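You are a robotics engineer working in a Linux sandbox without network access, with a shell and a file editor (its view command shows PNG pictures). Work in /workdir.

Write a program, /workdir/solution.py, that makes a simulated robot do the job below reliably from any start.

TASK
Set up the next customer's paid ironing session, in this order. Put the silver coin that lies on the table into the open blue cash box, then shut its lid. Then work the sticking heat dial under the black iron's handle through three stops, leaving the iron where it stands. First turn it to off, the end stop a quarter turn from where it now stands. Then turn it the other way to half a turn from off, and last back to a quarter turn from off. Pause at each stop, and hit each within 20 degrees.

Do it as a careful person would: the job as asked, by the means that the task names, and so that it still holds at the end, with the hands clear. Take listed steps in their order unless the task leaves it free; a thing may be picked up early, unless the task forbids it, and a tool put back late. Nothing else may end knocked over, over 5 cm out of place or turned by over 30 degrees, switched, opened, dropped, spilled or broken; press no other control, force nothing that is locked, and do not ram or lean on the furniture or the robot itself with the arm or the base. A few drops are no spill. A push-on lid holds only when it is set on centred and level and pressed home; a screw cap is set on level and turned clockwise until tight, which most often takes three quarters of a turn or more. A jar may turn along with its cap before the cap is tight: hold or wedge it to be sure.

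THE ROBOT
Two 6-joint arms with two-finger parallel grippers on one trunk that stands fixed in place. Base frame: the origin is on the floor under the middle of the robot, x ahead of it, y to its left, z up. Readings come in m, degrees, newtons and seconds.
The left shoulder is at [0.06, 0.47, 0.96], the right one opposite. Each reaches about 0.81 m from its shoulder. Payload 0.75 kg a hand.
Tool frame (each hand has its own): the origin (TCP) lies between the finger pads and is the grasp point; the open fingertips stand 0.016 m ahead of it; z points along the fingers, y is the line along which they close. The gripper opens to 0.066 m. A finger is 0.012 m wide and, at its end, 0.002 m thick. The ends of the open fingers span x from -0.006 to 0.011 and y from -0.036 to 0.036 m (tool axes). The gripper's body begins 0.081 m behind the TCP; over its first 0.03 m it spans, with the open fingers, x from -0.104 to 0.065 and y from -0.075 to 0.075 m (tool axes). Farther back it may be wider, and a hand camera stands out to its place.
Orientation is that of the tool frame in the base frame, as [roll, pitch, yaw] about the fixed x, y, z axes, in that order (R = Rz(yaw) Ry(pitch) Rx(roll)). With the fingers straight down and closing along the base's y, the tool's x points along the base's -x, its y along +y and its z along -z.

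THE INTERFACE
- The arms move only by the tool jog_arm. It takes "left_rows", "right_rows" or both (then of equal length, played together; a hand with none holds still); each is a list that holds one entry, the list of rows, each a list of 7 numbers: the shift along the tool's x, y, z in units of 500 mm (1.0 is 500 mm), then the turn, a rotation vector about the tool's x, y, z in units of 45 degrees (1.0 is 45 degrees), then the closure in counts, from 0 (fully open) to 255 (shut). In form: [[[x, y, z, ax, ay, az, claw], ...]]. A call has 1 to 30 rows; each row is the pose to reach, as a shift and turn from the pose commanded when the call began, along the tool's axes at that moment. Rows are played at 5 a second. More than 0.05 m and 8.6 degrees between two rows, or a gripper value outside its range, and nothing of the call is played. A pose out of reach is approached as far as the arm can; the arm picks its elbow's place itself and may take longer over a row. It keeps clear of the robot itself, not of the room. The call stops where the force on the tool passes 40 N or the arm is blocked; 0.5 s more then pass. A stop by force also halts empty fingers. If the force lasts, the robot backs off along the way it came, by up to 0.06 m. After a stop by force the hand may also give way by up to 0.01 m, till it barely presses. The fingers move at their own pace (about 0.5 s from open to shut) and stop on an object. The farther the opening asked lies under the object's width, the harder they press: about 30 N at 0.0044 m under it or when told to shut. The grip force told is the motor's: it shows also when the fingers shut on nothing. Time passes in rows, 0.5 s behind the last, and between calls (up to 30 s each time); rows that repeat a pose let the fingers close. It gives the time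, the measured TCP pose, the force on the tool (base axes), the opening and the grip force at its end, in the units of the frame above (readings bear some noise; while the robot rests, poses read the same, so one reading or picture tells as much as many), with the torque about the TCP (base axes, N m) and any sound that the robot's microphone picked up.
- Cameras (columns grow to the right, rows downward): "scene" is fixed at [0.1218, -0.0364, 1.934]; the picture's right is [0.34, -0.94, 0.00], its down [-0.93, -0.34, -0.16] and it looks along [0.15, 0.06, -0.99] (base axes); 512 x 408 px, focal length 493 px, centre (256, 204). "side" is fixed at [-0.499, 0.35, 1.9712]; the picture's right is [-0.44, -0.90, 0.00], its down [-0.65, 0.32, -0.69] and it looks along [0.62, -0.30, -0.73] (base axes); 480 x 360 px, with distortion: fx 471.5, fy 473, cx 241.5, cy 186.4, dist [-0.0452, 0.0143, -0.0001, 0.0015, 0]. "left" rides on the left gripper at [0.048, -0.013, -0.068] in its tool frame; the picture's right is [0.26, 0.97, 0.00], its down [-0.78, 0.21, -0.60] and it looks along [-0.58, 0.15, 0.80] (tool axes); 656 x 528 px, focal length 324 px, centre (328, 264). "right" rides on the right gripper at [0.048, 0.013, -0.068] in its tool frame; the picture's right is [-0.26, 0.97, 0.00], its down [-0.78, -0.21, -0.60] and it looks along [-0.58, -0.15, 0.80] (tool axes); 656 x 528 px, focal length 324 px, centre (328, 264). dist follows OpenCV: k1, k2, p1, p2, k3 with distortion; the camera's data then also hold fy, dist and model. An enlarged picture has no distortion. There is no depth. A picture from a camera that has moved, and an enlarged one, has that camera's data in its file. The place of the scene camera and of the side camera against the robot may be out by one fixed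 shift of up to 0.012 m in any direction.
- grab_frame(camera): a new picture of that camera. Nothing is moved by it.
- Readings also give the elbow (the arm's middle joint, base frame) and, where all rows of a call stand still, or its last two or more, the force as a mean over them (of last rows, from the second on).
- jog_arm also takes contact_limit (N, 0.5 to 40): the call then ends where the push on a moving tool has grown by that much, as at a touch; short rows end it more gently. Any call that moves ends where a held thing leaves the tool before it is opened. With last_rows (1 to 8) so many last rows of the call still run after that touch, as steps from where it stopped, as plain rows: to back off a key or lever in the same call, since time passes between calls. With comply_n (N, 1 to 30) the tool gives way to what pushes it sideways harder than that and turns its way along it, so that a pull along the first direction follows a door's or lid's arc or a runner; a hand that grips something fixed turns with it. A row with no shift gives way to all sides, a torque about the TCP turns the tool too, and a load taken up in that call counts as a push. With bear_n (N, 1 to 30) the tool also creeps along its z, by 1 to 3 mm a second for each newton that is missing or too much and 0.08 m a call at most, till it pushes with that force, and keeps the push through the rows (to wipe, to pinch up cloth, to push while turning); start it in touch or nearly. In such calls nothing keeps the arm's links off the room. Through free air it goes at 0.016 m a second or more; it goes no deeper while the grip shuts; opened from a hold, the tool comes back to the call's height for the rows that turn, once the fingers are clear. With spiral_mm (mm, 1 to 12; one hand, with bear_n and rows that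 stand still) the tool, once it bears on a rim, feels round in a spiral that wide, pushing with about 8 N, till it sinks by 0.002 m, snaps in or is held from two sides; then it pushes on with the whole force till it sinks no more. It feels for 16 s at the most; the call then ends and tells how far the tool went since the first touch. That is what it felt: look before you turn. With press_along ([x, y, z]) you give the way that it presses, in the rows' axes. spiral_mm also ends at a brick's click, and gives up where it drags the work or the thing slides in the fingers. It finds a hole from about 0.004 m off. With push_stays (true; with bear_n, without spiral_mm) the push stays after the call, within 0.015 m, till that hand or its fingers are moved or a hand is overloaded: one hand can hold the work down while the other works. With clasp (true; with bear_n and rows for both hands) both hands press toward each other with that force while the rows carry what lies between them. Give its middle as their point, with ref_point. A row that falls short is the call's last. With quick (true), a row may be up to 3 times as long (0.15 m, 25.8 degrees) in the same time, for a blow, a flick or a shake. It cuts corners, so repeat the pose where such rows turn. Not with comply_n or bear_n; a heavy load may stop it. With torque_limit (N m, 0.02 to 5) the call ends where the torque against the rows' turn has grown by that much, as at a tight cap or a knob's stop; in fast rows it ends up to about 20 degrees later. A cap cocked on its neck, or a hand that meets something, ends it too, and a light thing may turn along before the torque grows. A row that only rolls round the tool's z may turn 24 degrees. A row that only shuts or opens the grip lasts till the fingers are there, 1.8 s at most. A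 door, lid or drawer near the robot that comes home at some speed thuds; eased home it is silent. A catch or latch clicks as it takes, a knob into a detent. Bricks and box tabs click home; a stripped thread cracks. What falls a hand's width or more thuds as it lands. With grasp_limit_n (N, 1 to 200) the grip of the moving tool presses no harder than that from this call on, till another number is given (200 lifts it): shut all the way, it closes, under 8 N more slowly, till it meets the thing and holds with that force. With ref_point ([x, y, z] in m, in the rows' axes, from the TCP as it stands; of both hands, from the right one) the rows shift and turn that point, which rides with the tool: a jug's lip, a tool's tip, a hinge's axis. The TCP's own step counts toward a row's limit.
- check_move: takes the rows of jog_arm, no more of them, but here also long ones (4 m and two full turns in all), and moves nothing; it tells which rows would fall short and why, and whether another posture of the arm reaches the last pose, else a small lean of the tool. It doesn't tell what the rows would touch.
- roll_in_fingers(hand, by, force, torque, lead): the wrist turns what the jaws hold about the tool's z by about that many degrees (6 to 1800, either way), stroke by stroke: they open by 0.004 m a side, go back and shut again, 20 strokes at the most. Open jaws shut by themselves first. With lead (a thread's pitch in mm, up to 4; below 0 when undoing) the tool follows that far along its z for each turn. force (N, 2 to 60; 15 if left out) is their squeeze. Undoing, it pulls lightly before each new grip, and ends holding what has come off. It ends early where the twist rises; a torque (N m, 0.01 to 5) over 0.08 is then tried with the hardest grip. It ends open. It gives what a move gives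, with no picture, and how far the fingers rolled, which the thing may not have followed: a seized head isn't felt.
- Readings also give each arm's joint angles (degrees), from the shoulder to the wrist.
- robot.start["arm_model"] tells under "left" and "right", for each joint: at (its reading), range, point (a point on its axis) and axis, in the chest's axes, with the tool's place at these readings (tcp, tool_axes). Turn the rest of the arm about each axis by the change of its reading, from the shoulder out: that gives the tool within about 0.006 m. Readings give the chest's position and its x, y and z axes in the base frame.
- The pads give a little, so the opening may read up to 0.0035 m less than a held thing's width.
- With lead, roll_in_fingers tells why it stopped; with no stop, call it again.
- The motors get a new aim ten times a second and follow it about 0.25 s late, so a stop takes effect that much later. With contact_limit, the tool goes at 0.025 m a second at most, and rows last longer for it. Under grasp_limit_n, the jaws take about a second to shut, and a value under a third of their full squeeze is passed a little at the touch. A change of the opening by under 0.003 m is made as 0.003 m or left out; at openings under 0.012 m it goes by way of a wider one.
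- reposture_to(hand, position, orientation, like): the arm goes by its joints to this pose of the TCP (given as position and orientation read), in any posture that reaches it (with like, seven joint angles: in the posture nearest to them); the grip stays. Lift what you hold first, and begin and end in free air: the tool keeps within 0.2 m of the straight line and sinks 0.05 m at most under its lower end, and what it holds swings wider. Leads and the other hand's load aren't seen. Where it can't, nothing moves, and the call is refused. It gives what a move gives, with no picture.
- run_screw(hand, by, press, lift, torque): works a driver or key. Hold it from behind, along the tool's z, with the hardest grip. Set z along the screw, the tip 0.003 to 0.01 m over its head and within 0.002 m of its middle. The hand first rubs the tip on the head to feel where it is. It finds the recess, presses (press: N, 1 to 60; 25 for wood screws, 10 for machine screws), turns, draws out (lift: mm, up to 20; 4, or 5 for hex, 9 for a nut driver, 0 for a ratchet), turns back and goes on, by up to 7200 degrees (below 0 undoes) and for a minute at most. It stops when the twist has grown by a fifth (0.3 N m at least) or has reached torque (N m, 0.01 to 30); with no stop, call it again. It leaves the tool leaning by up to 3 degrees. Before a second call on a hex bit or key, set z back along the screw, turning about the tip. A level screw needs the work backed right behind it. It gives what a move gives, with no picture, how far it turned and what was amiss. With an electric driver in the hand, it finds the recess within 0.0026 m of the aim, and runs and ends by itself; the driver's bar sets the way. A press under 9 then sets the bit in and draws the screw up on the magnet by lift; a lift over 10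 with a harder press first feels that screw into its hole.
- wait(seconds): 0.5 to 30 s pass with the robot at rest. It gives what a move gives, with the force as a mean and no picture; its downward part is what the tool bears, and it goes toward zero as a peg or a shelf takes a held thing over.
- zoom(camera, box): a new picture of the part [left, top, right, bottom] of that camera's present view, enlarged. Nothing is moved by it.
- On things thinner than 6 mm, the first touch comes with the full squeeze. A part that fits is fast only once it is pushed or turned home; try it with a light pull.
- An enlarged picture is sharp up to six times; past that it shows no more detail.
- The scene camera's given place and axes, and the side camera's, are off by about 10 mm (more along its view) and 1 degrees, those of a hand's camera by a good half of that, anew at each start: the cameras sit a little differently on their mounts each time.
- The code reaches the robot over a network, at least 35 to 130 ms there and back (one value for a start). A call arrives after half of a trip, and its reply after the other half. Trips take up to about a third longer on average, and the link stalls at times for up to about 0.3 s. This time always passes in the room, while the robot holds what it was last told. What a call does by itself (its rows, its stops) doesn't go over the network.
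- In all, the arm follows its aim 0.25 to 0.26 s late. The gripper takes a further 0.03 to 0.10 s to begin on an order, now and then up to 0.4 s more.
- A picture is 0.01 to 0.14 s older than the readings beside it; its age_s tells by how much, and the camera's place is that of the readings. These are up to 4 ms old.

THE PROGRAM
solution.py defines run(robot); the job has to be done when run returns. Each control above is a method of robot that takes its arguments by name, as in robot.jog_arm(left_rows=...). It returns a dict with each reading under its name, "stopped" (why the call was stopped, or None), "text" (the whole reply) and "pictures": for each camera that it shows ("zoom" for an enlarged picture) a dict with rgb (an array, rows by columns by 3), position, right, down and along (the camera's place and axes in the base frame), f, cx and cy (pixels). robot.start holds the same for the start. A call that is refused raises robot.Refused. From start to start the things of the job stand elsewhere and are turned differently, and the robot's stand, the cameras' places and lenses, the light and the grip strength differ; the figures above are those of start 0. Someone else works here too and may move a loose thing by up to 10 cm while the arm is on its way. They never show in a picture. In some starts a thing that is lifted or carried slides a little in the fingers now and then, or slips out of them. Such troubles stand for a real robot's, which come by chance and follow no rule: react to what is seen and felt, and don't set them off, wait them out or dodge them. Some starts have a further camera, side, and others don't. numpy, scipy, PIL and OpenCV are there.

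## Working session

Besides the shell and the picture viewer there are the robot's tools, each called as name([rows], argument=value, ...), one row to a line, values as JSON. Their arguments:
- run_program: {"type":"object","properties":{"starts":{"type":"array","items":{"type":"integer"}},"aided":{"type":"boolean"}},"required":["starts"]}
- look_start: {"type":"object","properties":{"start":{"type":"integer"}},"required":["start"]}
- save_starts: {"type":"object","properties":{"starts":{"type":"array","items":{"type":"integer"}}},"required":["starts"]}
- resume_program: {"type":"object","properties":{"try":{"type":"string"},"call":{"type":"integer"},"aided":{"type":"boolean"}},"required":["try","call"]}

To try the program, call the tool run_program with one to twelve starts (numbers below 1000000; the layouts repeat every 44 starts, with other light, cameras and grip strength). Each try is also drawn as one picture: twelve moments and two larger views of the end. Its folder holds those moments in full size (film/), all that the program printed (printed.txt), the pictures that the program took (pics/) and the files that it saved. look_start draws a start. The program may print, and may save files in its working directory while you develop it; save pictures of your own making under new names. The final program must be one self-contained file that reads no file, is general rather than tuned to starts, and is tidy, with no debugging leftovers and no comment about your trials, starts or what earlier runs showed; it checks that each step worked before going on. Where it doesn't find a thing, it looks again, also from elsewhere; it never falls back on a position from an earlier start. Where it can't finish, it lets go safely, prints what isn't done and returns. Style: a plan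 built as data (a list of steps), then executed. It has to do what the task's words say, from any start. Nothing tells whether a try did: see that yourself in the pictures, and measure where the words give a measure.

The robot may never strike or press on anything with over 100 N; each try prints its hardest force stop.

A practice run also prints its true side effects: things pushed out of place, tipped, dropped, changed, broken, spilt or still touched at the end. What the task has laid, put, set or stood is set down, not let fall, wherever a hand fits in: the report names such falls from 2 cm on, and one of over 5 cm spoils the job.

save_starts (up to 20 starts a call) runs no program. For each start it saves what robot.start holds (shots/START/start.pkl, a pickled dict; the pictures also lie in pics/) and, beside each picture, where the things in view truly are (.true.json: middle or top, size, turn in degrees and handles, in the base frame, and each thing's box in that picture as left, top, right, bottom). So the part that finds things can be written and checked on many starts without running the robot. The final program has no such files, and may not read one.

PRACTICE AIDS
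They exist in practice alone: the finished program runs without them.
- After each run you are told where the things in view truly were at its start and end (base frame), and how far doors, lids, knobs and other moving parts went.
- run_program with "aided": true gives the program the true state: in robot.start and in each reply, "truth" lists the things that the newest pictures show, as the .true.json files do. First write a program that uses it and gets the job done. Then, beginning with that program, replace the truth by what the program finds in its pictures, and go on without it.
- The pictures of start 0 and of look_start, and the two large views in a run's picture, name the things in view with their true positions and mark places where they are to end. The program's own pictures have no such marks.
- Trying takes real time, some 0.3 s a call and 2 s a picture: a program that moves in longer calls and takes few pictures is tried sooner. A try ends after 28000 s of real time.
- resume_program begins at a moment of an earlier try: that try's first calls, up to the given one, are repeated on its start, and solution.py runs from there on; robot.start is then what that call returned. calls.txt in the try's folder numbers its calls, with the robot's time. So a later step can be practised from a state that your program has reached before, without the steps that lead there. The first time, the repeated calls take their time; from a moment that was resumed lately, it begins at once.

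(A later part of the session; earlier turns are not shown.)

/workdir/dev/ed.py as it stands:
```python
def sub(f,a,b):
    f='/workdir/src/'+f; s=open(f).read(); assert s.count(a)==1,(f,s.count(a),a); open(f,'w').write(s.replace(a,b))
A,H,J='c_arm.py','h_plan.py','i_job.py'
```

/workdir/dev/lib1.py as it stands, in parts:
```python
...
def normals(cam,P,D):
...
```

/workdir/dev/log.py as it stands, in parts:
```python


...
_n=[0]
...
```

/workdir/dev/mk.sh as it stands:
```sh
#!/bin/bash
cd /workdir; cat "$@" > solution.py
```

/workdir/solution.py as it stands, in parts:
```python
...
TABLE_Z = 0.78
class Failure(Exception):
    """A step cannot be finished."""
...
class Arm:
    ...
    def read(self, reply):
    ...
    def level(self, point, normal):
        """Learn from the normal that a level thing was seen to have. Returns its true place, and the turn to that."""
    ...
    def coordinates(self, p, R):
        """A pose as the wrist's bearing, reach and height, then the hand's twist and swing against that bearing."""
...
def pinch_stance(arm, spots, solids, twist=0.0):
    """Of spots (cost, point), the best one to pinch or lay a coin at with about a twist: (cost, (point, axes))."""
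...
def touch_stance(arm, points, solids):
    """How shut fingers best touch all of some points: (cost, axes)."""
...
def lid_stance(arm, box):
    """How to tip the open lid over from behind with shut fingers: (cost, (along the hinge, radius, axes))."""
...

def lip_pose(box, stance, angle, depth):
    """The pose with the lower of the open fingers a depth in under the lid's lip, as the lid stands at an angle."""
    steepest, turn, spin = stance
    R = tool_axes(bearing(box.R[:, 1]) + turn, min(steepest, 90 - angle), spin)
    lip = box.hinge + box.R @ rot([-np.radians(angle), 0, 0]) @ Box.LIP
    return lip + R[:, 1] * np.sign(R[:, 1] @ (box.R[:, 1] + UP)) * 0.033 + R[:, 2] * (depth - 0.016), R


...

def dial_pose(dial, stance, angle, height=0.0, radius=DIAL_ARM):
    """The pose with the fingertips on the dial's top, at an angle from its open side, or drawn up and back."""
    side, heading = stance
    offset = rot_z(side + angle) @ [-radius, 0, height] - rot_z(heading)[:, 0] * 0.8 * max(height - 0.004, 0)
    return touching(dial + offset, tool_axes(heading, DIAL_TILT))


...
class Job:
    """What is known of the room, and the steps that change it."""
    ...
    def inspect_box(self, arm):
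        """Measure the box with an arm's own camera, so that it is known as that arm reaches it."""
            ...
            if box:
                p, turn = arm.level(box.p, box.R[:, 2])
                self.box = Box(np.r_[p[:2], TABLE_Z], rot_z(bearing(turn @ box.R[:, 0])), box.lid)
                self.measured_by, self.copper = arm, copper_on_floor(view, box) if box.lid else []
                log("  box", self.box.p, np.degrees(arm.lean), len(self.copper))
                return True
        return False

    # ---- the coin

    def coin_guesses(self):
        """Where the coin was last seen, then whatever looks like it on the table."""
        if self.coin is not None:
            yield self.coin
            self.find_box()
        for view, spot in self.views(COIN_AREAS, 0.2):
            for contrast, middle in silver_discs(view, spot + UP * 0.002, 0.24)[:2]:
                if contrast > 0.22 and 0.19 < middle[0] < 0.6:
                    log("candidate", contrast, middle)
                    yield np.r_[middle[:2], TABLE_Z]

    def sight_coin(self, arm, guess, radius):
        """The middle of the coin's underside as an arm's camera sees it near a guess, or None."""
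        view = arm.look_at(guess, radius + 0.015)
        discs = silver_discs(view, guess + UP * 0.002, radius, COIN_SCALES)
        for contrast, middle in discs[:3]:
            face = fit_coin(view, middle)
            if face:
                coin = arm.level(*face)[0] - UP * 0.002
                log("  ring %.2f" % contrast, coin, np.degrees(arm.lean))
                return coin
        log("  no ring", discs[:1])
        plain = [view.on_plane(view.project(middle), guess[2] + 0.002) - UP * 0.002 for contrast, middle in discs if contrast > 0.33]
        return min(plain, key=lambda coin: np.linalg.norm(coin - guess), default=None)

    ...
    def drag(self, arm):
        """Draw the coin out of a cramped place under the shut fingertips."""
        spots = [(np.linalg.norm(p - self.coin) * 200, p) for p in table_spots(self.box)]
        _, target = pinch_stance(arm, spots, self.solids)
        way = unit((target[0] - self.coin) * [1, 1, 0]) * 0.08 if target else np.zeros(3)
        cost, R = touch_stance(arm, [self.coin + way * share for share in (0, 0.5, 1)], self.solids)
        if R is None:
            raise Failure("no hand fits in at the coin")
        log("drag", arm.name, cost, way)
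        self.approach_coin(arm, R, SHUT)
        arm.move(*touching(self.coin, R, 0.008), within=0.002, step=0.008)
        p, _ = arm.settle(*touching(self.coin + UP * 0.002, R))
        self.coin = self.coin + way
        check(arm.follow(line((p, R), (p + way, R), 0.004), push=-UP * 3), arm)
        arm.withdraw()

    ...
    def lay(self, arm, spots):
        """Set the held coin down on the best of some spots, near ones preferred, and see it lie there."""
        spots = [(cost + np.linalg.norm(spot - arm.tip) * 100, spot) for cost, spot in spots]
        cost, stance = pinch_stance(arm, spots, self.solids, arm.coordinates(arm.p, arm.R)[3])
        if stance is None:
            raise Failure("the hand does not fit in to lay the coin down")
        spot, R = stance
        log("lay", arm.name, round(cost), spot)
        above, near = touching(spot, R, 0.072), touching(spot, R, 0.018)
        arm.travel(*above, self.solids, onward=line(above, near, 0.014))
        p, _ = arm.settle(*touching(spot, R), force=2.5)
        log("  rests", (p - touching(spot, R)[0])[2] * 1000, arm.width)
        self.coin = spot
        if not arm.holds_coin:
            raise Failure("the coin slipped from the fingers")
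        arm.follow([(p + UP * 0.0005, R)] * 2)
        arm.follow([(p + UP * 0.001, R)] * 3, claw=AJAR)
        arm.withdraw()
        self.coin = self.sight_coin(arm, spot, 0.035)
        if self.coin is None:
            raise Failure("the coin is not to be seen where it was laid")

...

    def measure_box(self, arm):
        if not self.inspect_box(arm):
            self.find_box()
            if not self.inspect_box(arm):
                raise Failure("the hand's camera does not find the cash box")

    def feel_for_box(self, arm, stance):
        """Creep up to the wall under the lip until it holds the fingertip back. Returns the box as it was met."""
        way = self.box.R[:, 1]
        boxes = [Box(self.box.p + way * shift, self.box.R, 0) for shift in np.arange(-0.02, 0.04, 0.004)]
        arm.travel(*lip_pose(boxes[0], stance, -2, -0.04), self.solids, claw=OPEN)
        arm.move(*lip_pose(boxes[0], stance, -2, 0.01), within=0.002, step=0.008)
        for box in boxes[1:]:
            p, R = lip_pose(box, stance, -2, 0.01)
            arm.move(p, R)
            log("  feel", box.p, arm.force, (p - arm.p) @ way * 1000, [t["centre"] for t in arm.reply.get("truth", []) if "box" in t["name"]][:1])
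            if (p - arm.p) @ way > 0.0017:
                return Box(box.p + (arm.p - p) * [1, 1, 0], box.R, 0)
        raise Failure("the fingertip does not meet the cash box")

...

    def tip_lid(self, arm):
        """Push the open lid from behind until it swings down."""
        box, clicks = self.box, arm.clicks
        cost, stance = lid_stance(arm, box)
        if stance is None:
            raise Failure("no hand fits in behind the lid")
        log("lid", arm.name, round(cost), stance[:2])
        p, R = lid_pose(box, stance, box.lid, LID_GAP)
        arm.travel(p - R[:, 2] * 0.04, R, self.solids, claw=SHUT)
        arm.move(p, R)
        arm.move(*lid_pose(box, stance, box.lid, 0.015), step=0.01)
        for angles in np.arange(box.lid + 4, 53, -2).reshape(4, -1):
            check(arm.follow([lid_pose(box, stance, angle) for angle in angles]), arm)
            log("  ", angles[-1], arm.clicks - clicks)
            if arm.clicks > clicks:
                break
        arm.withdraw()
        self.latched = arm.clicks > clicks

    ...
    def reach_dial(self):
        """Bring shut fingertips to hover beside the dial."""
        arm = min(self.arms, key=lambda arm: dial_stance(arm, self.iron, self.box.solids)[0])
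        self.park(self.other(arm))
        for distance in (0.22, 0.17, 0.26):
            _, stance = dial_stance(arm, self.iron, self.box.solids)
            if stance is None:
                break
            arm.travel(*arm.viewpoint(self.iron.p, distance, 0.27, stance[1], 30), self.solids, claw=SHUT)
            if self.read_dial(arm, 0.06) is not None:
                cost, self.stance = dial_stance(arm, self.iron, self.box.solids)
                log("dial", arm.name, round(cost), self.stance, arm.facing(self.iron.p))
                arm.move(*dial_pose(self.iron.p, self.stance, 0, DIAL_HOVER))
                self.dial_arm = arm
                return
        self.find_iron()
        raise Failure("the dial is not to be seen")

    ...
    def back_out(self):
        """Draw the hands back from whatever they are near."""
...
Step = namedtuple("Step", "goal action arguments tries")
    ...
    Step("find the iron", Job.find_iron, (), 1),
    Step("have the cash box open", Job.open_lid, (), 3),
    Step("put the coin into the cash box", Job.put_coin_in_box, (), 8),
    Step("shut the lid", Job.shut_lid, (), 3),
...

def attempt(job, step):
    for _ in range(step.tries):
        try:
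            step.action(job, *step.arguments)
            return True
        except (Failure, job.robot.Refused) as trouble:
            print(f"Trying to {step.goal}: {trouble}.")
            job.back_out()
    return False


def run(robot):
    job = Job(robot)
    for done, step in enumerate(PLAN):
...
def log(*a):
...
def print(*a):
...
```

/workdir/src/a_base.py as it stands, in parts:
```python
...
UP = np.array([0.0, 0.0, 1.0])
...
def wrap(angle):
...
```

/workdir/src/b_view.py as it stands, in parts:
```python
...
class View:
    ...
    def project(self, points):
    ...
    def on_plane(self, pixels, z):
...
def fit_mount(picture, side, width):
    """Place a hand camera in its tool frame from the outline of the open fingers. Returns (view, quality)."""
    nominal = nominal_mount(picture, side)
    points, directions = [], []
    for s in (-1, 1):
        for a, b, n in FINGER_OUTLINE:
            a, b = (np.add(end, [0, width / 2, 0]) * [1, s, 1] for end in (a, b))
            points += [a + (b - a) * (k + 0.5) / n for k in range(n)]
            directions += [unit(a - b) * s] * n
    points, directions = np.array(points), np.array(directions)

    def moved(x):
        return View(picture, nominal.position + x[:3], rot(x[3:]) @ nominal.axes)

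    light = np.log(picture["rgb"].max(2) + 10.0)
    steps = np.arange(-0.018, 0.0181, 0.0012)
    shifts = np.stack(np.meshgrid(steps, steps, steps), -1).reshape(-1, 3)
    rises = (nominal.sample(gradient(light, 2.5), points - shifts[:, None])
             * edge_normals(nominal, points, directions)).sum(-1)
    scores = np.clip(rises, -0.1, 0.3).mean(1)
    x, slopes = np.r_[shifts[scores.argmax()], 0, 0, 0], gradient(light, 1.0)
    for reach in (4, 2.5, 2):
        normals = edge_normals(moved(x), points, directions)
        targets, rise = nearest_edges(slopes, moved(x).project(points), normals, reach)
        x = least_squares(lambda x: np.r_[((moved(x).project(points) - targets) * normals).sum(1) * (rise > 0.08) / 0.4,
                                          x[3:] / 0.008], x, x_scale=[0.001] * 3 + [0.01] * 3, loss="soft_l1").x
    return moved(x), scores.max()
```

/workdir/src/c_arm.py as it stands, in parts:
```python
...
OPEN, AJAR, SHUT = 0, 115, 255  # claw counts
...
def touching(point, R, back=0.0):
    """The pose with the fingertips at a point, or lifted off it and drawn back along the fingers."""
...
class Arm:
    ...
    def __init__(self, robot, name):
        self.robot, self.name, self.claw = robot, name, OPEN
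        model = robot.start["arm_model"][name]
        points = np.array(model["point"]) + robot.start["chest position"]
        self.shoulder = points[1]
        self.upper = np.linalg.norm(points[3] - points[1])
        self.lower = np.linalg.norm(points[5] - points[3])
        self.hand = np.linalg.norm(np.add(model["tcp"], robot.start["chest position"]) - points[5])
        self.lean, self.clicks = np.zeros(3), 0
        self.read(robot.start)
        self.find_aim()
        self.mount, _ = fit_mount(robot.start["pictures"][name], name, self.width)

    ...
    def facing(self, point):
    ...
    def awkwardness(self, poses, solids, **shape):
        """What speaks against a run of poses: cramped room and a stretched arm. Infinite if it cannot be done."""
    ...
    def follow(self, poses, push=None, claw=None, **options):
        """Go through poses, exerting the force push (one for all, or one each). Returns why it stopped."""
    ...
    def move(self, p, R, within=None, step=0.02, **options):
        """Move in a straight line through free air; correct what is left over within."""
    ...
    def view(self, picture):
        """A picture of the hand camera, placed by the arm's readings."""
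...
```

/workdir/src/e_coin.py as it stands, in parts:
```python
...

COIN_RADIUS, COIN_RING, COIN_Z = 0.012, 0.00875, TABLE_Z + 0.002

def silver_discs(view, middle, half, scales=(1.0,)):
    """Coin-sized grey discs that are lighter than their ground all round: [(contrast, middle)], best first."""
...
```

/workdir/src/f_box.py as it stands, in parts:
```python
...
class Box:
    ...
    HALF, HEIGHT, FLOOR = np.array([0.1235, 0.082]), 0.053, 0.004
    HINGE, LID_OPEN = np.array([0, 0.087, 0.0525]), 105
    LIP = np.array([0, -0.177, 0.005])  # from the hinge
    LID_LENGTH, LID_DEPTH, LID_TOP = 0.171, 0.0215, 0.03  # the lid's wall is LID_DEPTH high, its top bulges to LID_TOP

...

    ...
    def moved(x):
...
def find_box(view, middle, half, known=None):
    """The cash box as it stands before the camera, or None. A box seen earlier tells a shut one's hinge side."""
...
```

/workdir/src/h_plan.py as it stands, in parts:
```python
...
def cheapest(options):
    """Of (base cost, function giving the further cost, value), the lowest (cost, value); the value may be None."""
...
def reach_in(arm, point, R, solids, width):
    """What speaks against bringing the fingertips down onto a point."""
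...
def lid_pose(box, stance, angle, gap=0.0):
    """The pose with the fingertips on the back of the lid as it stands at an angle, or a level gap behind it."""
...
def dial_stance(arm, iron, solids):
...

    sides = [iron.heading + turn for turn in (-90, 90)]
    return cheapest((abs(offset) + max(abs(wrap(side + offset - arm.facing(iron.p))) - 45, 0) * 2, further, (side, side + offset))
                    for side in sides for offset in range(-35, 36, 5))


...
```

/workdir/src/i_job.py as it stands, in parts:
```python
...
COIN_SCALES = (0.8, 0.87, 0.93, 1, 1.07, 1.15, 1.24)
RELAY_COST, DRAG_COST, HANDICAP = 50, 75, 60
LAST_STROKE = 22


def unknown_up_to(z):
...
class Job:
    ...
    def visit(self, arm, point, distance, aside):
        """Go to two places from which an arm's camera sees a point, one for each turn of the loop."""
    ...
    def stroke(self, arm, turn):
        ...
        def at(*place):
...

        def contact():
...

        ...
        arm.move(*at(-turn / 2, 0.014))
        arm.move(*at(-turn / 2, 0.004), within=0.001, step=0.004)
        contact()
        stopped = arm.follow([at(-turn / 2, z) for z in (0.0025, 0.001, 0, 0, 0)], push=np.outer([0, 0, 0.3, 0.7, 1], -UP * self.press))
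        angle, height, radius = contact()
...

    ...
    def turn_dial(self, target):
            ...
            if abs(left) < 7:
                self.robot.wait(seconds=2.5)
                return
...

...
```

```bash
cd /workdir/dev; mkdir -p /tmp/old && cp ../src/*.py /tmp/old/; cat > /tmp/e.py <<'EOF'
from ed import *
def cut(f,a,b,new=''):
    f='/workdir/src/'+f; s=open(f).read(); i=s.index(a); j=s.index(b,i); open(f,'w').write(s[:i]+new+s[j:])
cut(H,'def lip_pose','def dial_pose')
sub('f_box.py','''    LIP = np.array([0, -0.177, 0.005])  # from the hinge
''','')
cut(J,'    def feel_for_box','    def tip_lid')
cut(J,'    def measure_box','    def tip_lid')
sub(J,'''    # ---- the coin
''','''    def measure_box(self, arm):
        if not self.inspect_box(arm):
            self.find_box()
            if not self.inspect_box(arm):
                raise Failure("the hand's camera does not find the cash box")

    def see_box_open(self):
        """Take a closer look at a box that seems shut."""
        if not self.box.lid:
            self.measure_box(min(self.arms, key=lambda arm: np.linalg.norm(arm.shoulder - self.box.p)))
        if not self.box.lid:
            raise Failure("its lid is shut")

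    # ---- the coin
''')
sub(J,'''    Step("have the cash box open", Job.open_lid, (), 3),
''','''    Step("find the cash box open", Job.see_box_open, (), 2),
''')
cut(J,'def attempt','def run','''def attempt(job, step):
    for repeat in range(step.tries):
        try:
            if repeat:
                job.back_out()
            step.action(job, *step.arguments)
            return True
        except Exception as trouble:  # whatever it was, the hands must still be taken clear
            print(f"Trying to {step.goal}: {trouble}.")
    return False


''')
# values that only the log used
sub(J,'''        for contrast, middle in discs[:3]:
            face''','''        for _, middle in discs[:3]:
            face''')
sub(J,'''log("  ring %.2f" % contrast, coin''','''log("  ring", coin''')
sub(J,'''        cost, stance = pinch_stance(arm, spots, self.solids, arm.coordinates(arm.p, arm.R)[3])''','''        _, stance = pinch_stance(arm, spots, self.solids, arm.coordinates(arm.p, arm.R)[3])''')
sub(J,'''log("lay", arm.name, round(cost), spot)''','''log("lay", arm.name, round(_), spot)''')
sub(J,'''        cost, R = touch_stance(arm, [self.coin + way''','''        _, R = touch_stance(arm, [self.coin + way''')
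sub(J,'''log("drag", arm.name, cost, way)''','''log("drag", arm.name, _, way)''')
sub(J,'''        cost, stance = lid_stance(arm, box)''','''        _, stance = lid_stance(arm, box)''')
sub(J,'''log("lid", arm.name, round(cost), stance[:2])''','''log("lid", arm.name, round(_), stance[:2])''')
sub(J,'''                cost, self.stance = dial_stance''','''                _, self.stance = dial_stance''')
sub(J,'''log("dial", arm.name, round(cost), self.stance''','''log("dial", arm.name, _, self.stance''')
EOF
python3 -c "import sys; sys.path.insert(0,'.'); exec(open('/tmp/e.py').read())"
cat > final.py <<'EOF'
import glob,re,sys
s=''.join(open(f).read()+'\n\n' for f in sorted(glob.glob('/workdir/src/[a-i]_*.py')))
s='\n'.join(l for l in s.split('\n') if not re.match(r'\s*(log\(|dump\(|if stopped: log\(|view\.(quality|share|fits) =)',l))
s=re.sub(r'\n{4,}','\n\n\n',s).rstrip()+'\n'
open(sys.argv[1] if len(sys.argv)>1 else '/workdir/solution.py','w').write(s)
EOF
python3 final.py /tmp/fin.py; python3 -m py_compile /tmp/fin.py; wc -l /tmp/fin.py; awk 'length>120{print FILENAME":"NR": "length": "$0}' /tmp/fin.py; python3 -m pyflakes /tmp/fin.py 2>&1 | head; grep -n "log\b\|dump\|now(" /tmp/fin.py | grep -v np.log
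```

```text
1458 /tmp/fin.py
/tmp/fin.py:329: 122:         return abs(bend - 66) < 50 + 5 * slack and max(abs(roll), abs(twist)) < 162 + 7 * slack and abs(roll - twist) < 90
/tmp/fin.py:483: 122:         poses = [touching(self.tip, self.R, back) for back in (0.001, 0.003, 0.006, 0.012, 0.02, 0.035, 0.05, 0.07, 0.07)]
/tmp/fin.py:550: 124:     points = np.stack([x + (v + 0.5 - bitmap.shape[0] / 2) * pixel, y + (u + 0.5 - bitmap.shape[1] / 2) * pixel, 0 * v], -1)
/tmp/fin.py:648: 123:     """The ellipse of about the ring's size that gathers most of the weights (radii by ways): its radius along each way."""
/tmp/fin.py:717: 122:         spans = [((-x, -y), (x, 0.01 - y)), ((-x, y - 0.01), (x, y)), ((-x, -y), (0.01 - x, y)), ((x - 0.01, -y), (x, y))]
/tmp/fin.py:830: 123:     near = pixels[:, None] + np.outer(np.maximum(0.0015 * metre, 0.7), np.linspace(-1, 1, 5))[..., None] * normals[:, None]
/tmp/fin.py:951: 121:     return cheapest((tilt + (abs(offset) + abs(spin)) / 6, lambda R: max(reach_in(arm, p, R, solids, 0) for p in points),
/tmp/fin.py:984: 128:             cost += arm.awkwardness([lid_pose(box, stance, angle, 0.01)], states[angle] + states[angle - 15], fingers=False) / 4
/tmp/fin.py:1008: 130:     return cheapest((abs(offset) + max(abs(wrap(side + offset - arm.facing(iron.p))) - 45, 0) * 2, further, (side, side + offset))
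/tmp/fin.py:1054: 127:         return (self.box.solids if self.box else unknown_up_to(1.0)) + (self.iron.solids if self.iron else unknown_up_to(0.89))
/tmp/fin.py:1107: 123:         for _ in self.visit(arm, self.box.p + self.box.R @ ([0, 0.02, 0.06] if self.box.lid else [0, 0, 0.1]), 0.36, 0.42):
/tmp/fin.py:1151: 133:         plain = [view.on_plane(view.project(middle), guess[2] + 0.002) - UP * 0.002 for contrast, middle in discs if contrast > 0.33]
/tmp/fin.py:1184: 128:         for back, radius, slack in ((0.09, 0.06, 0.025), (0.035, 0.03, 0.015), (0.012, 0.02, 0.012))[:2 if claw == SHUT else 3]:
/tmp/fin.py:1369: 136:         stopped = arm.follow([at(-turn / 2, z) for z in (0.0025, 0.001, 0, 0, 0)], push=np.outer([0, 0, 0.3, 0.7, 1], -UP * self.press))
python3.13: No module named pyflakes
```

```bash
cd /workdir/dev; cat > /tmp/e.py <<'EOF'
from ed import *
D,E,F='d_dial.py','e_coin.py','f_box.py'
sub(A,'''        return abs(bend - 66) < 50 + 5 * slack and max(abs(roll), abs(twist)) < 162 + 7 * slack and abs(roll - twist) < 90
''','''        return (abs(bend - 66) < 50 + 5 * slack and max(abs(roll), abs(twist)) < 162 + 7 * slack
                and abs(roll - twist) < 90)
''')
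sub(A,'''        poses = [touching(self.tip, self.R, back) for back in (0.001, 0.003, 0.006, 0.012, 0.02, 0.035, 0.05, 0.07, 0.07)]
''','''        poses = [touching(self.tip, self.R, mm / 1000) for mm in (1, 3, 6, 12, 20, 35, 50, 70, 70)]
''')
sub(D,'''    points = np.stack([x + (v + 0.5 - bitmap.shape[0] / 2) * pixel, y + (u + 0.5 - bitmap.shape[1] / 2) * pixel, 0 * v], -1)
''','''    height, width = bitmap.shape
    points = np.stack([x + (v + 0.5 - height / 2) * pixel, y + (u + 0.5 - width / 2) * pixel, 0 * v], -1)
''')
sub(E,'''"""The ellipse of about the ring's size that gathers most of the weights (radii by ways): its radius along each way."""''',
 '''"""Along each way, the radius of the ring-sized ellipse that gathers most of the weights (radii by ways)."""''')
sub(F,'''        spans = [((-x, -y), (x, 0.01 - y)), ((-x, y - 0.01), (x, y)), ((-x, -y), (0.01 - x, y)), ((x - 0.01, -y), (x, y))]
''','''        spans = [((-x, -y), (x, 0.01 - y)), ((-x, y - 0.01), (x, y)),
                 ((-x, -y), (0.01 - x, y)), ((x - 0.01, -y), (x, y))]
''')
sub(F,'''    near = pixels[:, None] + np.outer(np.maximum(0.0015 * metre, 0.7), np.linspace(-1, 1, 5))[..., None] * normals[:, None]
''','''    offsets = np.outer(np.maximum(0.0015 * metre, 0.7), np.linspace(-1, 1, 5))
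    near = pixels[:, None] + offsets[..., None] * normals[:, None]
''')
sub(H,'''    return cheapest((tilt + (abs(offset) + abs(spin)) / 6, lambda R: max(reach_in(arm, p, R, solids, 0) for p in points),
''','''    return cheapest((tilt + (abs(offset) + abs(spin)) / 6,
                     lambda R: max(reach_in(arm, p, R, solids, 0) for p in points),
''')
sub(H,'''            cost += arm.awkwardness([lid_pose(box, stance, angle, 0.01)], states[angle] + states[angle - 15], fingers=False) / 4
''','''            swinging = states[angle] + states[angle - 15]
            cost += arm.awkwardness([lid_pose(box, stance, angle, 0.01)], swinging, fingers=False) / 4
''')
sub(H,'''    sides = [iron.heading + turn for turn in (-90, 90)]
    return cheapest((abs(offset) + max(abs(wrap(side + offset - arm.facing(iron.p))) - 45, 0) * 2, further, (side, side + offset))
''','''    sides, facing = [iron.heading + turn for turn in (-90, 90)], arm.facing(iron.p)
    return cheapest((abs(offset) + max(abs(wrap(side + offset - facing)) - 45, 0) * 2, further, (side, side + offset))
''')
sub(J,'''        return (self.box.solids if self.box else unknown_up_to(1.0)) + (self.iron.solids if self.iron else unknown_up_to(0.89))
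''','''        return ((self.box.solids if self.box else unknown_up_to(1.0))
                + (self.iron.solids if self.iron else unknown_up_to(0.89)))
''')
sub(J,'''        for _ in self.visit(arm, self.box.p + self.box.R @ ([0, 0.02, 0.06] if self.box.lid else [0, 0, 0.1]), 0.36, 0.42):
''','''        middle = self.box.p + self.box.R @ ([0, 0.02, 0.06] if self.box.lid else [0, 0, 0.1])
        for _ in self.visit(arm, middle, 0.36, 0.42):
''')
sub(J,'''        plain = [view.on_plane(view.project(middle), guess[2] + 0.002) - UP * 0.002 for contrast, middle in discs if contrast > 0.33]
''','''        plain = [view.on_plane(view.project(middle), guess[2] + 0.002) - UP * 0.002
                 for contrast, middle in discs if contrast > 0.33]
''')
sub(J,'''        for back, radius, slack in ((0.09, 0.06, 0.025), (0.035, 0.03, 0.015), (0.012, 0.02, 0.012))[:2 if claw == SHUT else 3]:
''','''        for back, radius, slack in COIN_APPROACH[:2 if claw == SHUT else 3]:
''')
sub(J,'''RELAY_COST, DRAG_COST, HANDICAP = 50, 75, 60
LAST_STROKE = 22
''','''COIN_APPROACH = ((0.09, 0.06, 0.025), (0.035, 0.03, 0.015), (0.012, 0.02, 0.012))  # way left, search radius, slack
RELAY_COST, DRAG_COST, HANDICAP = 50, 75, 60  # on the scale of the stances' costs
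LAST_STROKE, PAUSE = 22, 2.5
''')
sub(J,'''self.robot.wait(seconds=2.5)''','''self.robot.wait(seconds=PAUSE)''')
sub(J,'''        stopped = arm.follow([at(-turn / 2, z) for z in (0.0025, 0.001, 0, 0, 0)], push=np.outer([0, 0, 0.3, 0.7, 1], -UP * self.press))
''','''        stopped = arm.follow([at(-turn / 2, z) for z in (0.0025, 0.001, 0, 0, 0)],
                             push=np.outer([0, 0, 0.3, 0.7, 1], -UP * self.press))
''')
# the contact() call that only fed the log
sub(J,'''        arm.move(*at(-turn / 2, 0.004), within=0.001, step=0.004)
        contact()
''','''        arm.move(*at(-turn / 2, 0.004), within=0.001, step=0.004)
''')
sub(A,'''self.mount, _ = fit_mount(''','''self.mount = fit_mount(''')
sub('b_view.py','''    return moved(x), scores.max()''','''    return moved(x)''')
sub('b_view.py',''' from the outline of the open fingers. Returns (view, quality)."""''',''' from the outline of the open fingers."""''')
EOF
python3 -c "import sys; sys.path.insert(0,'.'); exec(open('/tmp/e.py').read())"
python3 final.py /tmp/fin.py; python3 -m py_compile /tmp/fin.py;  awk 'length>120{print FILENAME":"NR": "length": "$0}' /tmp/fin.py
cat > lint.py <<'EOF'
import ast,sys,re,collections
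s=open(sys.argv[1]).read(); t=ast.parse(s)
words=collections.Counter(re.findall(r'[A-Za-z_]\w*',s))
for n in ast.walk(t):
    if isinstance(n,(ast.FunctionDef,ast.ClassDef)) and words[n.name]<2: print('unused def',n.name)
    if isinstance(n,ast.Name) and isinstance(n.ctx,ast.Store) and words[n.id]<2: print('unused name',n.id)
    if isinstance(n,ast.Attribute) and isinstance(n.ctx,ast.Store) and words[n.attr]<2: print('unused attr',n.attr)
    if isinstance(n,ast.FunctionDef):
        st={m.id for m in ast.walk(n) if isinstance(m,ast.Name) and isinstance(m.ctx,ast.Store)}|{a.arg for a in n.args.args}
        ld={m.id for m in ast.walk(n) if isinstance(m,ast.Name) and isinstance(m.ctx,ast.Load)}
        if st-ld-{'_','self'}: print(n.name,st-ld-{'_','self'})
EOF
python3 lint.py /tmp/fin.py; grep -n "fit_mount" *.py | head; cd ..; dev/mk.sh src/[a-i]_*.py dev/log.py
```

```text
unused name COIN_Z
```

```bash
cd /workdir/dev; cat > /tmp/e.py <<'EOF'
from ed import *
sub('e_coin.py','''COIN_RADIUS, COIN_RING, COIN_Z = 0.012, 0.00875, TABLE_Z + 0.002''','''COIN_RADIUS, COIN_RING, COIN_TOP = 0.012, 0.00875, UP * 0.002''')
sub(J,'silver_discs(view, spot + UP * 0.002, 0.24)','silver_discs(view, spot + COIN_TOP, 0.24)')
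sub(J,'silver_discs(view, guess + UP * 0.002, radius','silver_discs(view, guess + COIN_TOP, radius')
sub(J,'arm.level(*face)[0] - UP * 0.002','arm.level(*face)[0] - COIN_TOP')
sub(J,'view.on_plane(view.project(middle), guess[2] + 0.002) - UP * 0.002','view.on_plane(view.project(middle), (guess + COIN_TOP)[2]) - COIN_TOP')
sub(J,'touching(self.coin + UP * 0.002, R)','touching(self.coin + COIN_TOP, R)')
EOF
python3 -c "import sys; sys.path.insert(0,'.'); exec(open('/tmp/e.py').read())"; python3 final.py /tmp/fin.py; python3 lint.py /tmp/fin.py; cd ..; dev/mk.sh src/[a-i]_*.py dev/log.py; python3 -m py_compile solution.py
```

```text
(no output)
```

run_program(starts=[44,46,47,84,85,86,87,136,138,140,142,144], aided=true)

```text
start 44: the program ran to its end; ended at 18 s after 9 calls; force stops 0; side effects: none; picture: runs/043_start44/film.png
truly, at the start (base frame, m): coin middle [0.274, 0.12, 0.781], turned -59.0 degrees; cash box middle [0.28, 0.324, 0.806], turned 95.0 degrees; cash box lid middle [0.282, 0.324, 0.856], turned to -0.0 degrees (shut 0.0, open 105.0); iron's heat dial middle [0.584, -0.261, 0.832], turned to 90.0 degrees (shut 0.0, open 270.0)
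truly, at the end (base frame, m): coin middle [0.274, 0.12, 0.781], turned -59.0 degrees; cash box middle [0.28, 0.324, 0.806], turned 95.0 degrees; cash box lid middle [0.282, 0.324, 0.856], turned to -0.0 degrees (shut 0.0, open 105.0); iron's heat dial middle [0.584, -0.261, 0.832], turned to 90.0 degrees (shut 0.0, open 270.0)
truly, parts that move: cash box lid turns from 0 (shut) to 105 (open) degrees: -0 at the start, -0 to -0 on the way, -0 at the end; iron's heat dial turns from 0 (shut) to 270 (open) degrees: 90 at the start, 90 to 90 on the way, 90 at the end
Trying to find the cash box open: its lid is shut.
Trying to find the cash box open: its lid is shut.
Not done: find the cash box open; put the coin into the cash box; shut the lid; turn the dial to off; turn the dial to half a turn from off; turn the dial back to a quarter turn from off; take the hands clear.

start 46: the program ran to its end; ended at 354 s after 207 calls; force stops 0; side effects: coin was dropped, not set down; coin was let fall 5 cm into its place; picture: runs/043_start46/film.png
truly, at the start (base frame, m): coin middle [0.365, -0.137, 0.781], turned -47.0 degrees; cash box middle [0.423, 0.054, 0.807], turned -15.0 degrees; cash box lid middle [0.456, 0.18, 0.914], turned to 105.0 degrees (shut 0.0, open 105.0); iron's heat dial middle [0.654, -0.333, 0.832], turned to 90.0 degrees (shut 0.0, open 270.0); coin middle [0.369, 0.074, 0.785], turned -6.0 degrees
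truly, at the end (base frame, m): coin middle [0.423, 0.052, 0.785], turned -47.0 degrees; cash box middle [0.423, 0.054, 0.806], turned -15.0 degrees; cash box lid middle [0.422, 0.052, 0.856], turned to -0.0 degrees (shut 0.0, open 105.0); iron's heat dial middle [0.654, -0.333, 0.832], turned to 88.0 degrees (shut 0.0, open 270.0)
truly, parts that move: cash box lid turns from 0 (shut) to 105 (open) degrees: 105 at the start, -0 to 105 on the way, -0 at the end; iron's heat dial turns from 0 (shut) to 270 (open) degrees: 90 at the start, -0 to 178.1 on the way, 88 at the end
Trying to put the coin into the cash box: the left arm was stopped: stopped in row 15 (left hand): the held thing left the tool; the commanded pose is now the measured one.
solution.py:120: RuntimeWarning: invalid value encountered in divide
  return self.position + rays * (z - self.position[2]) / rays[..., 2:]
solution.py:120: RuntimeWarning: divide by zero encountered in divide
  return self.position + rays * (z - self.position[2]) / rays[..., 2:]
Trying to put the coin into the cash box: Residuals are not finite in the initial point..
Done.

start 47: the program ran to its end; ended at 286 s after 170 calls; force stops 0; side effects: none; picture: runs/043_start47/film.png
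truly, at the start (base frame, m): coin middle [0.477, 0.046, 0.781], turned 158.0 degrees; cash box middle [0.343, 0.347, 0.806], turned -105.0 degrees; cash box lid middle [0.469, 0.314, 0.914], turned to 105.0 degrees (shut 0.0, open 105.0); iron's heat dial middle [0.564, -0.297, 0.832], turned to 90.0 degrees (shut 0.0, open 270.0); coin middle [0.363, 0.401, 0.785], turned -96.0 degrees
truly, at the end (base frame, m): coin middle [0.341, 0.349, 0.785], turned 46.0 degrees; cash box middle [0.343, 0.347, 0.806], turned -105.0 degrees; cash box lid middle [0.341, 0.348, 0.856], turned to -0.0 degrees (shut 0.0, open 105.0); iron's heat dial middle [0.565, -0.297, 0.832], turned to 89.3 degrees (shut 0.0, open 270.0); coin middle [0.363, 0.401, 0.785], turned -96.0 degrees
truly, parts that move: cash box lid turns from 0 (shut) to 105 (open) degrees: 105 at the start, -0 to 105 on the way, -0 at the end; iron's heat dial turns from 0 (shut) to 270 (open) degrees: 90 at the start, -0 to 182 on the way, 89.3 at the end
Done.

start 84: the program ran to its end; ended at 288 s after 174 calls; force stops 0; side effects: none; picture: runs/043_start84/film.png
truly, at the start (base frame, m): coin middle [0.371, -0.195, 0.781], turned 146.0 degrees; cash box middle [0.411, 0.05, 0.806], turned -163.0 degrees; cash box lid middle [0.449, -0.074, 0.914], turned to 105.0 degrees (shut 0.0, open 105.0); iron's heat dial middle [0.617, -0.327, 0.832], turned to 90.0 degrees (shut 0.0, open 270.0); coin middle [0.467, 0.062, 0.785], turned -154.0 degrees
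truly, at the end (base frame, m): coin middle [0.37, 0.039, 0.785], turned -127.0 degrees; cash box middle [0.411, 0.05, 0.806], turned -163.0 degrees; cash box lid middle [0.41, 0.052, 0.856], turned to -0.0 degrees (shut 0.0, open 105.0); iron's heat dial middle [0.621, -0.326, 0.832], turned to 84.4 degrees (shut 0.0, open 270.0)
truly, parts that move: cash box lid turns from 0 (shut) to 105 (open) degrees: 105 at the start, -0 to 105 on the way, -0 at the end; iron's heat dial turns from 0 (shut) to 270 (open) degrees: 90 at the start, -0 to 178.8 on the way, 84.4 at the end
Done.

start 85: the program ran to its end; ended at 383 s after 205 calls; force stops 0; side effects: coin was dropped, not set down; coin was let fall 7 cm into its place; picture: runs/043_start85/film.png
truly, at the start (base frame, m): coin middle [0.32, -0.159, 0.781], turned -114.0 degrees; cash box middle [0.324, 0.213, 0.806], turned -64.0 degrees; cash box lid middle [0.441, 0.269, 0.914], turned to 105.0 degrees (shut 0.0, open 105.0); iron's heat dial middle [0.57, -0.203, 0.832], turned to 90.0 degrees (shut 0.0, open 270.0); coin middle [0.304, 0.267, 0.785], turned -55.0 degrees; iron middle [0.574, -0.218, 0.834], turned -76.0 degrees
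truly, at the end (base frame, m): coin middle [0.325, 0.19, 0.785], turned 177.0 degrees; cash box middle [0.324, 0.213, 0.806], turned -64.0 degrees; cash box lid middle [0.322, 0.212, 0.856], turned to -0.0 degrees (shut 0.0, open 105.0); iron's heat dial middle [0.574, -0.203, 0.832], turned to 86.5 degrees (shut 0.0, open 270.0)
truly, parts that move: cash box lid turns from 0 (shut) to 105 (open) degrees: 105 at the start, -0 to 105 on the way, -0 at the end; iron's heat dial turns from 0 (shut) to 270 (open) degrees: 90 at the start, -0 to 174.3 on the way, 86.5 at the end
Trying to put the coin into the cash box: the left arm was stopped: stopped in row 20 (left hand): the held thing left the tool; the commanded pose is now the measured one.
Trying to put the coin into the cash box: the coin is nowhere to be seen.
Done.

start 86: the program ran to its end; ended at 258 s after 166 calls; force stops 0; side effects: none; picture: runs/043_start86/film.png
truly, at the start (base frame, m): coin middle [0.419, -0.098, 0.781], turned -82.0 degrees; cash box middle [0.359, 0.197, 0.806], turned -23.0 degrees; cash box lid middle [0.41, 0.316, 0.914], turned to 105.0 degrees (shut 0.0, open 105.0); iron's heat dial middle [0.572, -0.178, 0.832], turned to 90.0 degrees (shut 0.0, open 270.0); coin middle [0.308, 0.224, 0.785], turned -14.0 degrees; iron middle [0.581, -0.189, 0.834], turned -53.0 degrees
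truly, at the end (base frame, m): coin middle [0.363, 0.199, 0.785], turned -118.0 degrees; cash box middle [0.359, 0.197, 0.806], turned -23.0 degrees; cash box lid middle [0.358, 0.195, 0.856], turned to -0.0 degrees (shut 0.0, open 105.0); iron's heat dial middle [0.573, -0.177, 0.832], turned to 91.0 degrees (shut 0.0, open 270.0)
truly, parts that move: cash box lid turns from 0 (shut) to 105 (open) degrees: 105 at the start, -0 to 105 on the way, -0 at the end; iron's heat dial turns from 0 (shut) to 270 (open) degrees: 90 at the start, 0 to 180.7 on the way, 91 at the end
Done.

start 87: the program ran to its end; ended at 312 s after 199 calls; force stops 0; side effects: none; picture: runs/043_start87/film.png
truly, at the start (base frame, m): coin middle [0.348, -0.146, 0.781], turned -12.0 degrees; cash box middle [0.387, 0.14, 0.806], turned 7.0 degrees; cash box lid middle [0.372, 0.269, 0.914], turned to 105.0 degrees (shut 0.0, open 105.0); iron's heat dial middle [0.583, -0.232, 0.832], turned to 90.0 degrees (shut 0.0, open 270.0); coin middle [0.329, 0.138, 0.785], turned 16.0 degrees
truly, at the end (base frame, m): coin middle [0.385, 0.134, 0.785], turned -7.0 degrees; cash box middle [0.387, 0.14, 0.806], turned 7.0 degrees; cash box lid middle [0.387, 0.138, 0.856], turned to -0.0 degrees (shut 0.0, open 105.0); iron's heat dial middle [0.587, -0.231, 0.832], turned to 94.4 degrees (shut 0.0, open 270.0)
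truly, parts that move: cash box lid turns from 0 (shut) to 105 (open) degrees: 105 at the start, -0 to 105 on the way, -0 at the end; iron's heat dial turns from 0 (shut) to 270 (open) degrees: 90 at the start, -0 to 181.5 on the way, 94.4 at the end
Trying to put the coin into the cash box: the left arm was stopped: stopped in row 8 (left hand): the held thing left the tool; the commanded pose is now the measured one.
Done.

start 136: the program ran to its end; ended at 256 s after 168 calls; force stops 0; side effects: none; picture: runs/043_start136/film.png
truly, at the start (base frame, m): coin middle [0.292, -0.023, 0.781], turned 109.0 degrees; cash box middle [0.354, 0.295, 0.806], turned 7.0 degrees; cash box lid middle [0.337, 0.424, 0.914], turned to 105.0 degrees (shut 0.0, open 105.0); iron's heat dial middle [0.57, -0.194, 0.832], turned to 90.0 degrees (shut 0.0, open 270.0); coin middle [0.296, 0.293, 0.785], turned 17.0 degrees
truly, at the end (base frame, m): coin middle [0.352, 0.292, 0.785], turned 122.0 degrees; cash box middle [0.354, 0.295, 0.806], turned 7.0 degrees; cash box lid middle [0.354, 0.293, 0.856], turned to -0.0 degrees (shut 0.0, open 105.0); iron's heat dial middle [0.57, -0.194, 0.832], turned to 90.6 degrees (shut 0.0, open 270.0)
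truly, parts that move: cash box lid turns from 0 (shut) to 105 (open) degrees: 105 at the start, -0 to 105 on the way, -0 at the end; iron's heat dial turns from 0 (shut) to 270 (open) degrees: 90 at the start, -0 to 181.3 on the way, 90.6 at the end
Done.

start 138: the program ran to its end; ended at 304 s after 193 calls; force stops 0; side effects: none; picture: runs/043_start138/film.png
truly, at the start (base frame, m): coin middle [0.455, -0.124, 0.781], turned -100.0 degrees; cash box middle [0.44, 0.16, 0.806], turned 29.0 degrees; cash box lid middle [0.377, 0.273, 0.914], turned to 105.0 degrees (shut 0.0, open 105.0); iron's heat dial middle [0.644, -0.172, 0.832], turned to 90.0 degrees (shut 0.0, open 270.0); coin middle [0.387, 0.136, 0.785], turned 38.0 degrees
truly, at the end (base frame, m): coin middle [0.441, 0.161, 0.785], turned -43.0 degrees; cash box middle [0.44, 0.16, 0.806], turned 29.0 degrees; cash box lid middle [0.441, 0.158, 0.856], turned to -0.0 degrees (shut 0.0, open 105.0); iron's heat dial middle [0.644, -0.172, 0.832], turned to 87.5 degrees (shut 0.0, open 270.0)
truly, parts that move: cash box lid turns from 0 (shut) to 105 (open) degrees: 105 at the start, -0 to 105 on the way, -0 at the end; iron's heat dial turns from 0 (shut) to 270 (open) degrees: 90 at the start, -0 to 180.4 on the way, 87.5 at the end
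Done.

start 140: the program ran to its end; ended at 458 s after 157 calls; force stops 0; side effects: coin was dropped, not set down; coin was let fall 23 cm into its place; picture: runs/043_start140/film.png
truly, at the start (base frame, m): coin middle [0.298, 0.07, 0.781], turned 21.0 degrees; cash box middle [0.369, 0.307, 0.806], turned 144.0 degrees; cash box lid middle [0.293, 0.201, 0.914], turned to 105.0 degrees (shut 0.0, open 105.0); iron's heat dial middle [0.6, -0.267, 0.832], turned to 90.0 degrees (shut 0.0, open 270.0); coin middle [0.413, 0.269, 0.785], turned 154.0 degrees; iron rest middle [0.56, 0.6, 0.793], turned -90.0 degrees
truly, at the end (base frame, m): coin middle [0.343, 0.135, 0.781], turned 38.0 degrees; cash box middle [0.369, 0.307, 0.806], turned 144.0 degrees; cash box lid middle [0.293, 0.201, 0.914], turned to 105.0 degrees (shut 0.0, open 105.0); iron's heat dial middle [0.6, -0.267, 0.832], turned to 90.0 degrees (shut 0.0, open 270.0)
truly, parts that move: cash box lid turns from 0 (shut) to 105 (open) degrees: 105 at the start, 105 to 105 on the way, 105 at the end; iron's heat dial turns from 0 (shut) to 270 (open) degrees: 90 at the start, 90 to 90 on the way, 90 at the end
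Trying to put the coin into the cash box: the left arm was stopped: stopped in row 5 (left hand): the held thing left the tool; the commanded pose is now the measured one.
Trying to put the coin into the cash box: no hand fits in at the coin.
Trying to put the coin into the cash box: no hand fits in at the coin.
Trying to put the coin into the cash box: no hand fits in at the coin.
Trying to put the coin into the cash box: no hand fits in at the coin.
Trying to put the coin into the cash box: no hand fits in at the coin.
Trying to put the coin into the cash box: no hand fits in at the coin.
Trying to put the coin into the cash box: no hand fits in at the coin.
Not done: put the coin into the cash box; shut the lid; turn the dial to off; turn the dial to half a turn from off; turn the dial back to a quarter turn from off; take the hands clear.

start 142: the program ran to its end; ended at 268 s after 165 calls; force stops 0; side effects: none; picture: runs/043_start142/film.png
truly, at the start (base frame, m): coin middle [0.447, -0.04, 0.781], turned 39.0 degrees; cash box middle [0.333, 0.156, 0.806], turned -56.0 degrees; cash box lid middle [0.441, 0.228, 0.914], turned to 105.0 degrees (shut 0.0, open 105.0); iron's heat dial middle [0.589, -0.285, 0.832], turned to 90.0 degrees (shut 0.0, open 270.0); coin middle [0.305, 0.207, 0.785], turned -47.0 degrees
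truly, at the end (base frame, m): coin middle [0.35, 0.14, 0.785], turned -59.0 degrees; cash box middle [0.333, 0.156, 0.806], turned -56.0 degrees; cash box lid middle [0.331, 0.155, 0.856], turned to -0.0 degrees (shut 0.0, open 105.0); iron's heat dial middle [0.591, -0.284, 0.832], turned to 90.8 degrees (shut 0.0, open 270.0)
truly, parts that move: cash box lid turns from 0 (shut) to 105 (open) degrees: 105 at the start, 0 to 105 on the way, -0 at the end; iron's heat dial turns from 0 (shut) to 270 (open) degrees: 90 at the start, -0 to 181.8 on the way, 90.8 at the end
Done.

start 144: the program ran to its end; ended at 274 s after 166 calls; force stops 0; side effects: none; picture: runs/043_start144/film.png
truly, at the start (base frame, m): coin middle [0.306, 0.104, 0.781], turned -13.0 degrees; cash box middle [0.366, 0.312, 0.806], turned -128.0 degrees; cash box lid middle [0.468, 0.232, 0.914], turned to 105.0 degrees (shut 0.0, open 105.0); iron's heat dial middle [0.583, -0.176, 0.832], turned to 90.0 degrees (shut 0.0, open 270.0); coin middle [0.406, 0.354, 0.785], turned -119.0 degrees
truly, at the end (base frame, m): coin middle [0.362, 0.314, 0.785], turned -109.0 degrees; cash box middle [0.366, 0.312, 0.806], turned -128.0 degrees; cash box lid middle [0.364, 0.313, 0.856], turned to -0.0 degrees (shut 0.0, open 105.0); iron's heat dial middle [0.583, -0.176, 0.832], turned to 85.3 degrees (shut 0.0, open 270.0)
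truly, parts that move: cash box lid turns from 0 (shut) to 105 (open) degrees: 105 at the start, -0 to 105 on the way, -0 at the end; iron's heat dial turns from 0 (shut) to 270 (open) degrees: 90 at the start, 1.7 to 176.4 on the way, 85.3 at the end
Done.
```

```bash
cd /workdir; head -60 runs/043_start140/log.txt | cut -c1-140
```

```text
box [0.377 0.327 0.780] 144 105 88.2
iron [0.607 -0.250 0.836] 184 1.5
candidate 0.524 [0.304 0.088 0.782]
  cost left 22.7 19.3
  cost right 30.1 inf
inspect left (142 105) (58 58 58)
  box [0.368 0.308 0.780] [-0.617 -0.460 0.000] 4
  ring [0.299 0.069 0.783] [-0.798 0.288 0.000]
pinch left 25.2 -10
  ring [0.301 0.072 0.782] [-2.1 -0.5 0.0]
  ring [0.298 0.070 0.782] [-0.943 -0.256 0.000]
  ring [0.298 0.069 0.782] [-0.359 -0.011 0.000]
  ring [0.298 0.069 0.782] [-0.931 -0.443 0.000]
  miss -1.76 -0.805
  width 0.0227
lay left 50 [0.368 0.308 0.784]
STOP t: 52.9 | left_position: [0.3471, 0.1403, 1.0372] | left_orientation: [178.0, -5.2, 132.3] | left_force: [-5.0, 4.9, -4.2] | left_wrist
!! Trying to put the coin into the cash box: the left arm was stopped: stopped in row 5 (left hand): the held thing left the tool; the comma
  cost left 24.3 19.8
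  cost right 32.9 inf
inspect left (142 105) (62 62 62)
  box [0.368 0.308 0.780] [-0.560 -0.558 0.000] 4
  ring [0.349 0.133 0.784] [-1.4 0.3 0.0]
pinch left inf None
!! Trying to put the coin into the cash box: no hand fits in at the coin.
  cost left 138 19.8
  cost right 108 inf
  ring [0.348 0.135 0.787] [5.6 1.4 0.0]
pinch right inf None
drag right 67.3 [0.001 -0.080 -0.000]
  ring [0.359 0.130 0.789] [4.9 -1.1 0.0]
  ring [0.357 0.130 0.789] [4.8 -1.6 0.0]
  cost left 43.1 19.6
  cost right 41.5 inf
inspect left (142 105) (63 63 63)
  box [0.369 0.308 0.780] [-0.677 -0.396 0.000] 4
  ring [0.347 0.134 0.783] [-0.438 0.162 0.000]
pinch left inf None
!! Trying to put the coin into the cash box: no hand fits in at the coin.
  cost left 137 19.7
  cost right 107 inf
  ring [0.344 0.137 0.782] [3.9 -0.4 0.0]
pinch right inf None
drag right 64.6 [0.003 -0.080 -0.000]
  no ring ((0.389 [0.358 0.130 0.792]))
  ring [0.356 0.131 0.789] [4.9 -1.3 0.0]
  cost left 44.3 19.6
  cost right 43 inf
inspect left (142 105) (64 63 63)
  box [0.368 0.308 0.780] [-0.549 -0.548 0.000] 4
  ring [0.347 0.136 0.783] [-0.832 -0.130 0.000]
pinch left inf None
!! Trying to put the coin into the cash box: no hand fits in at the coin.
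  cost left 140 19.8
  cost right 108 inf
  no ring ((0.377 [0.345 0.132 0.785]))
pinch right inf None
drag right 66.5 [0.002 -0.080 -0.000]
  ring [0.360 0.130 0.788] [4.5 -1.5 0.0]
  ring [0.358 0.131 0.788] [4.8 -1.6 0.0]
```

```bash
cd /workdir; for s in 46 85; do echo == $s; sed -n '/^pinch/,/^lid/p' runs/043_start$s/log.txt | grep -v "  cost\|  box\|inspect" | cut -c1-130 | head -48; done
```

```text
== 46
pinch right 0 -0
  ring [0.365 -0.138 0.782] [4.6 -1.6 0.0]
  ring [0.364 -0.136 0.783] [2.8 -1.7 0.0]
  ring [0.364 -0.136 0.782] [2.9 -1.6 0.0]
  ring [0.364 -0.137 0.782] [3.1 -1.8 0.0]
  miss -0.555 0.0995
  width 0.023
lay right 34 [0.290 -0.130 0.780]
  rests 2.4 0.023
  ring [0.290 -0.128 0.782] [3.1 -1.7 0.0]
  ring [0.296 -0.124 0.775] [-0.6 2.1 0.0]
pinch left 25.8 20
  ring [0.296 -0.123 0.775] [-0.3 1.6 0.0]
  ring [0.296 -0.122 0.775] [-0.4 1.4 0.0]
  ring [0.296 -0.122 0.775] [-0.5 1.7 0.0]
  ring [0.297 -0.122 0.775] [-0.5 1.8 0.0]
  miss -1.73 0.809
  ring [0.297 -0.122 0.775] [-0.5 1.8 0.0]
  miss 3.14 -2.18
  ring [0.297 -0.122 0.775] [-0.6 1.7 0.0]
  miss -0.621 1.96
  width 0.023
lay left 41 [0.422 0.053 0.784]
STOP t: 116.2 | left_position: [0.4226, 0.0486, 0.819] | left_orientation: [-177.9, -0.8, 101.2] | left_force: [-5.8, 6.4, -1.3] |
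!! Trying to put the coin into the cash box: the left arm was stopped: stopped in row 15 (left hand): the held thing left the tool
  no ring ((0.0516 [0.260 -0.154 0.777]))
!! Trying to put the coin into the cash box: Residuals are not finite in the initial point..
candidate 0.333 [0.423 0.026 0.782]
  ring [0.425 0.057 0.783] [-1.0 1.7 0.0]
lid left 30 (0 0.15)
== 85
pinch left 35 35
  ring [0.329 -0.151 0.779] [-2.7 0.6 0.0]
  ring [0.329 -0.151 0.779] [-2.8 0.6 0.0]
  ring [0.328 -0.152 0.780] [-2.9 0.7 0.0]
  ring [0.329 -0.152 0.779] [-2.9 0.6 0.0]
  miss 0.247 -0.467
  width 0.0226
lay left 58 [0.325 0.190 0.784]
STOP t: 57.2 | left_position: [0.3226, 0.1869, 0.8575] | left_orientation: [-179.3, 3.7, 53.5] | left_force: [-0.2, 0.5, -0.3] | l
!! Trying to put the coin into the cash box: the left arm was stopped: stopped in row 20 (left hand): the held thing left the tool
  no ring ()
  no ring ((0.114 [0.167 -0.260 0.746]))
box [0.307 0.219 0.780] -63.4 105 81.5
!! Trying to put the coin into the cash box: the coin is nowhere to be seen.
candidate 0.236 [0.599 -0.105 0.782]
candidate 0.27 [0.511 -0.125 0.782]
  no ring ((0.21 [0.552 -0.164 0.748]))
candidate 0.269 [0.314 0.188 0.782]
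  ring [0.325 0.190 0.786] [-3.0 1.4 0.0]
lid left 27 (0 0.15)
```

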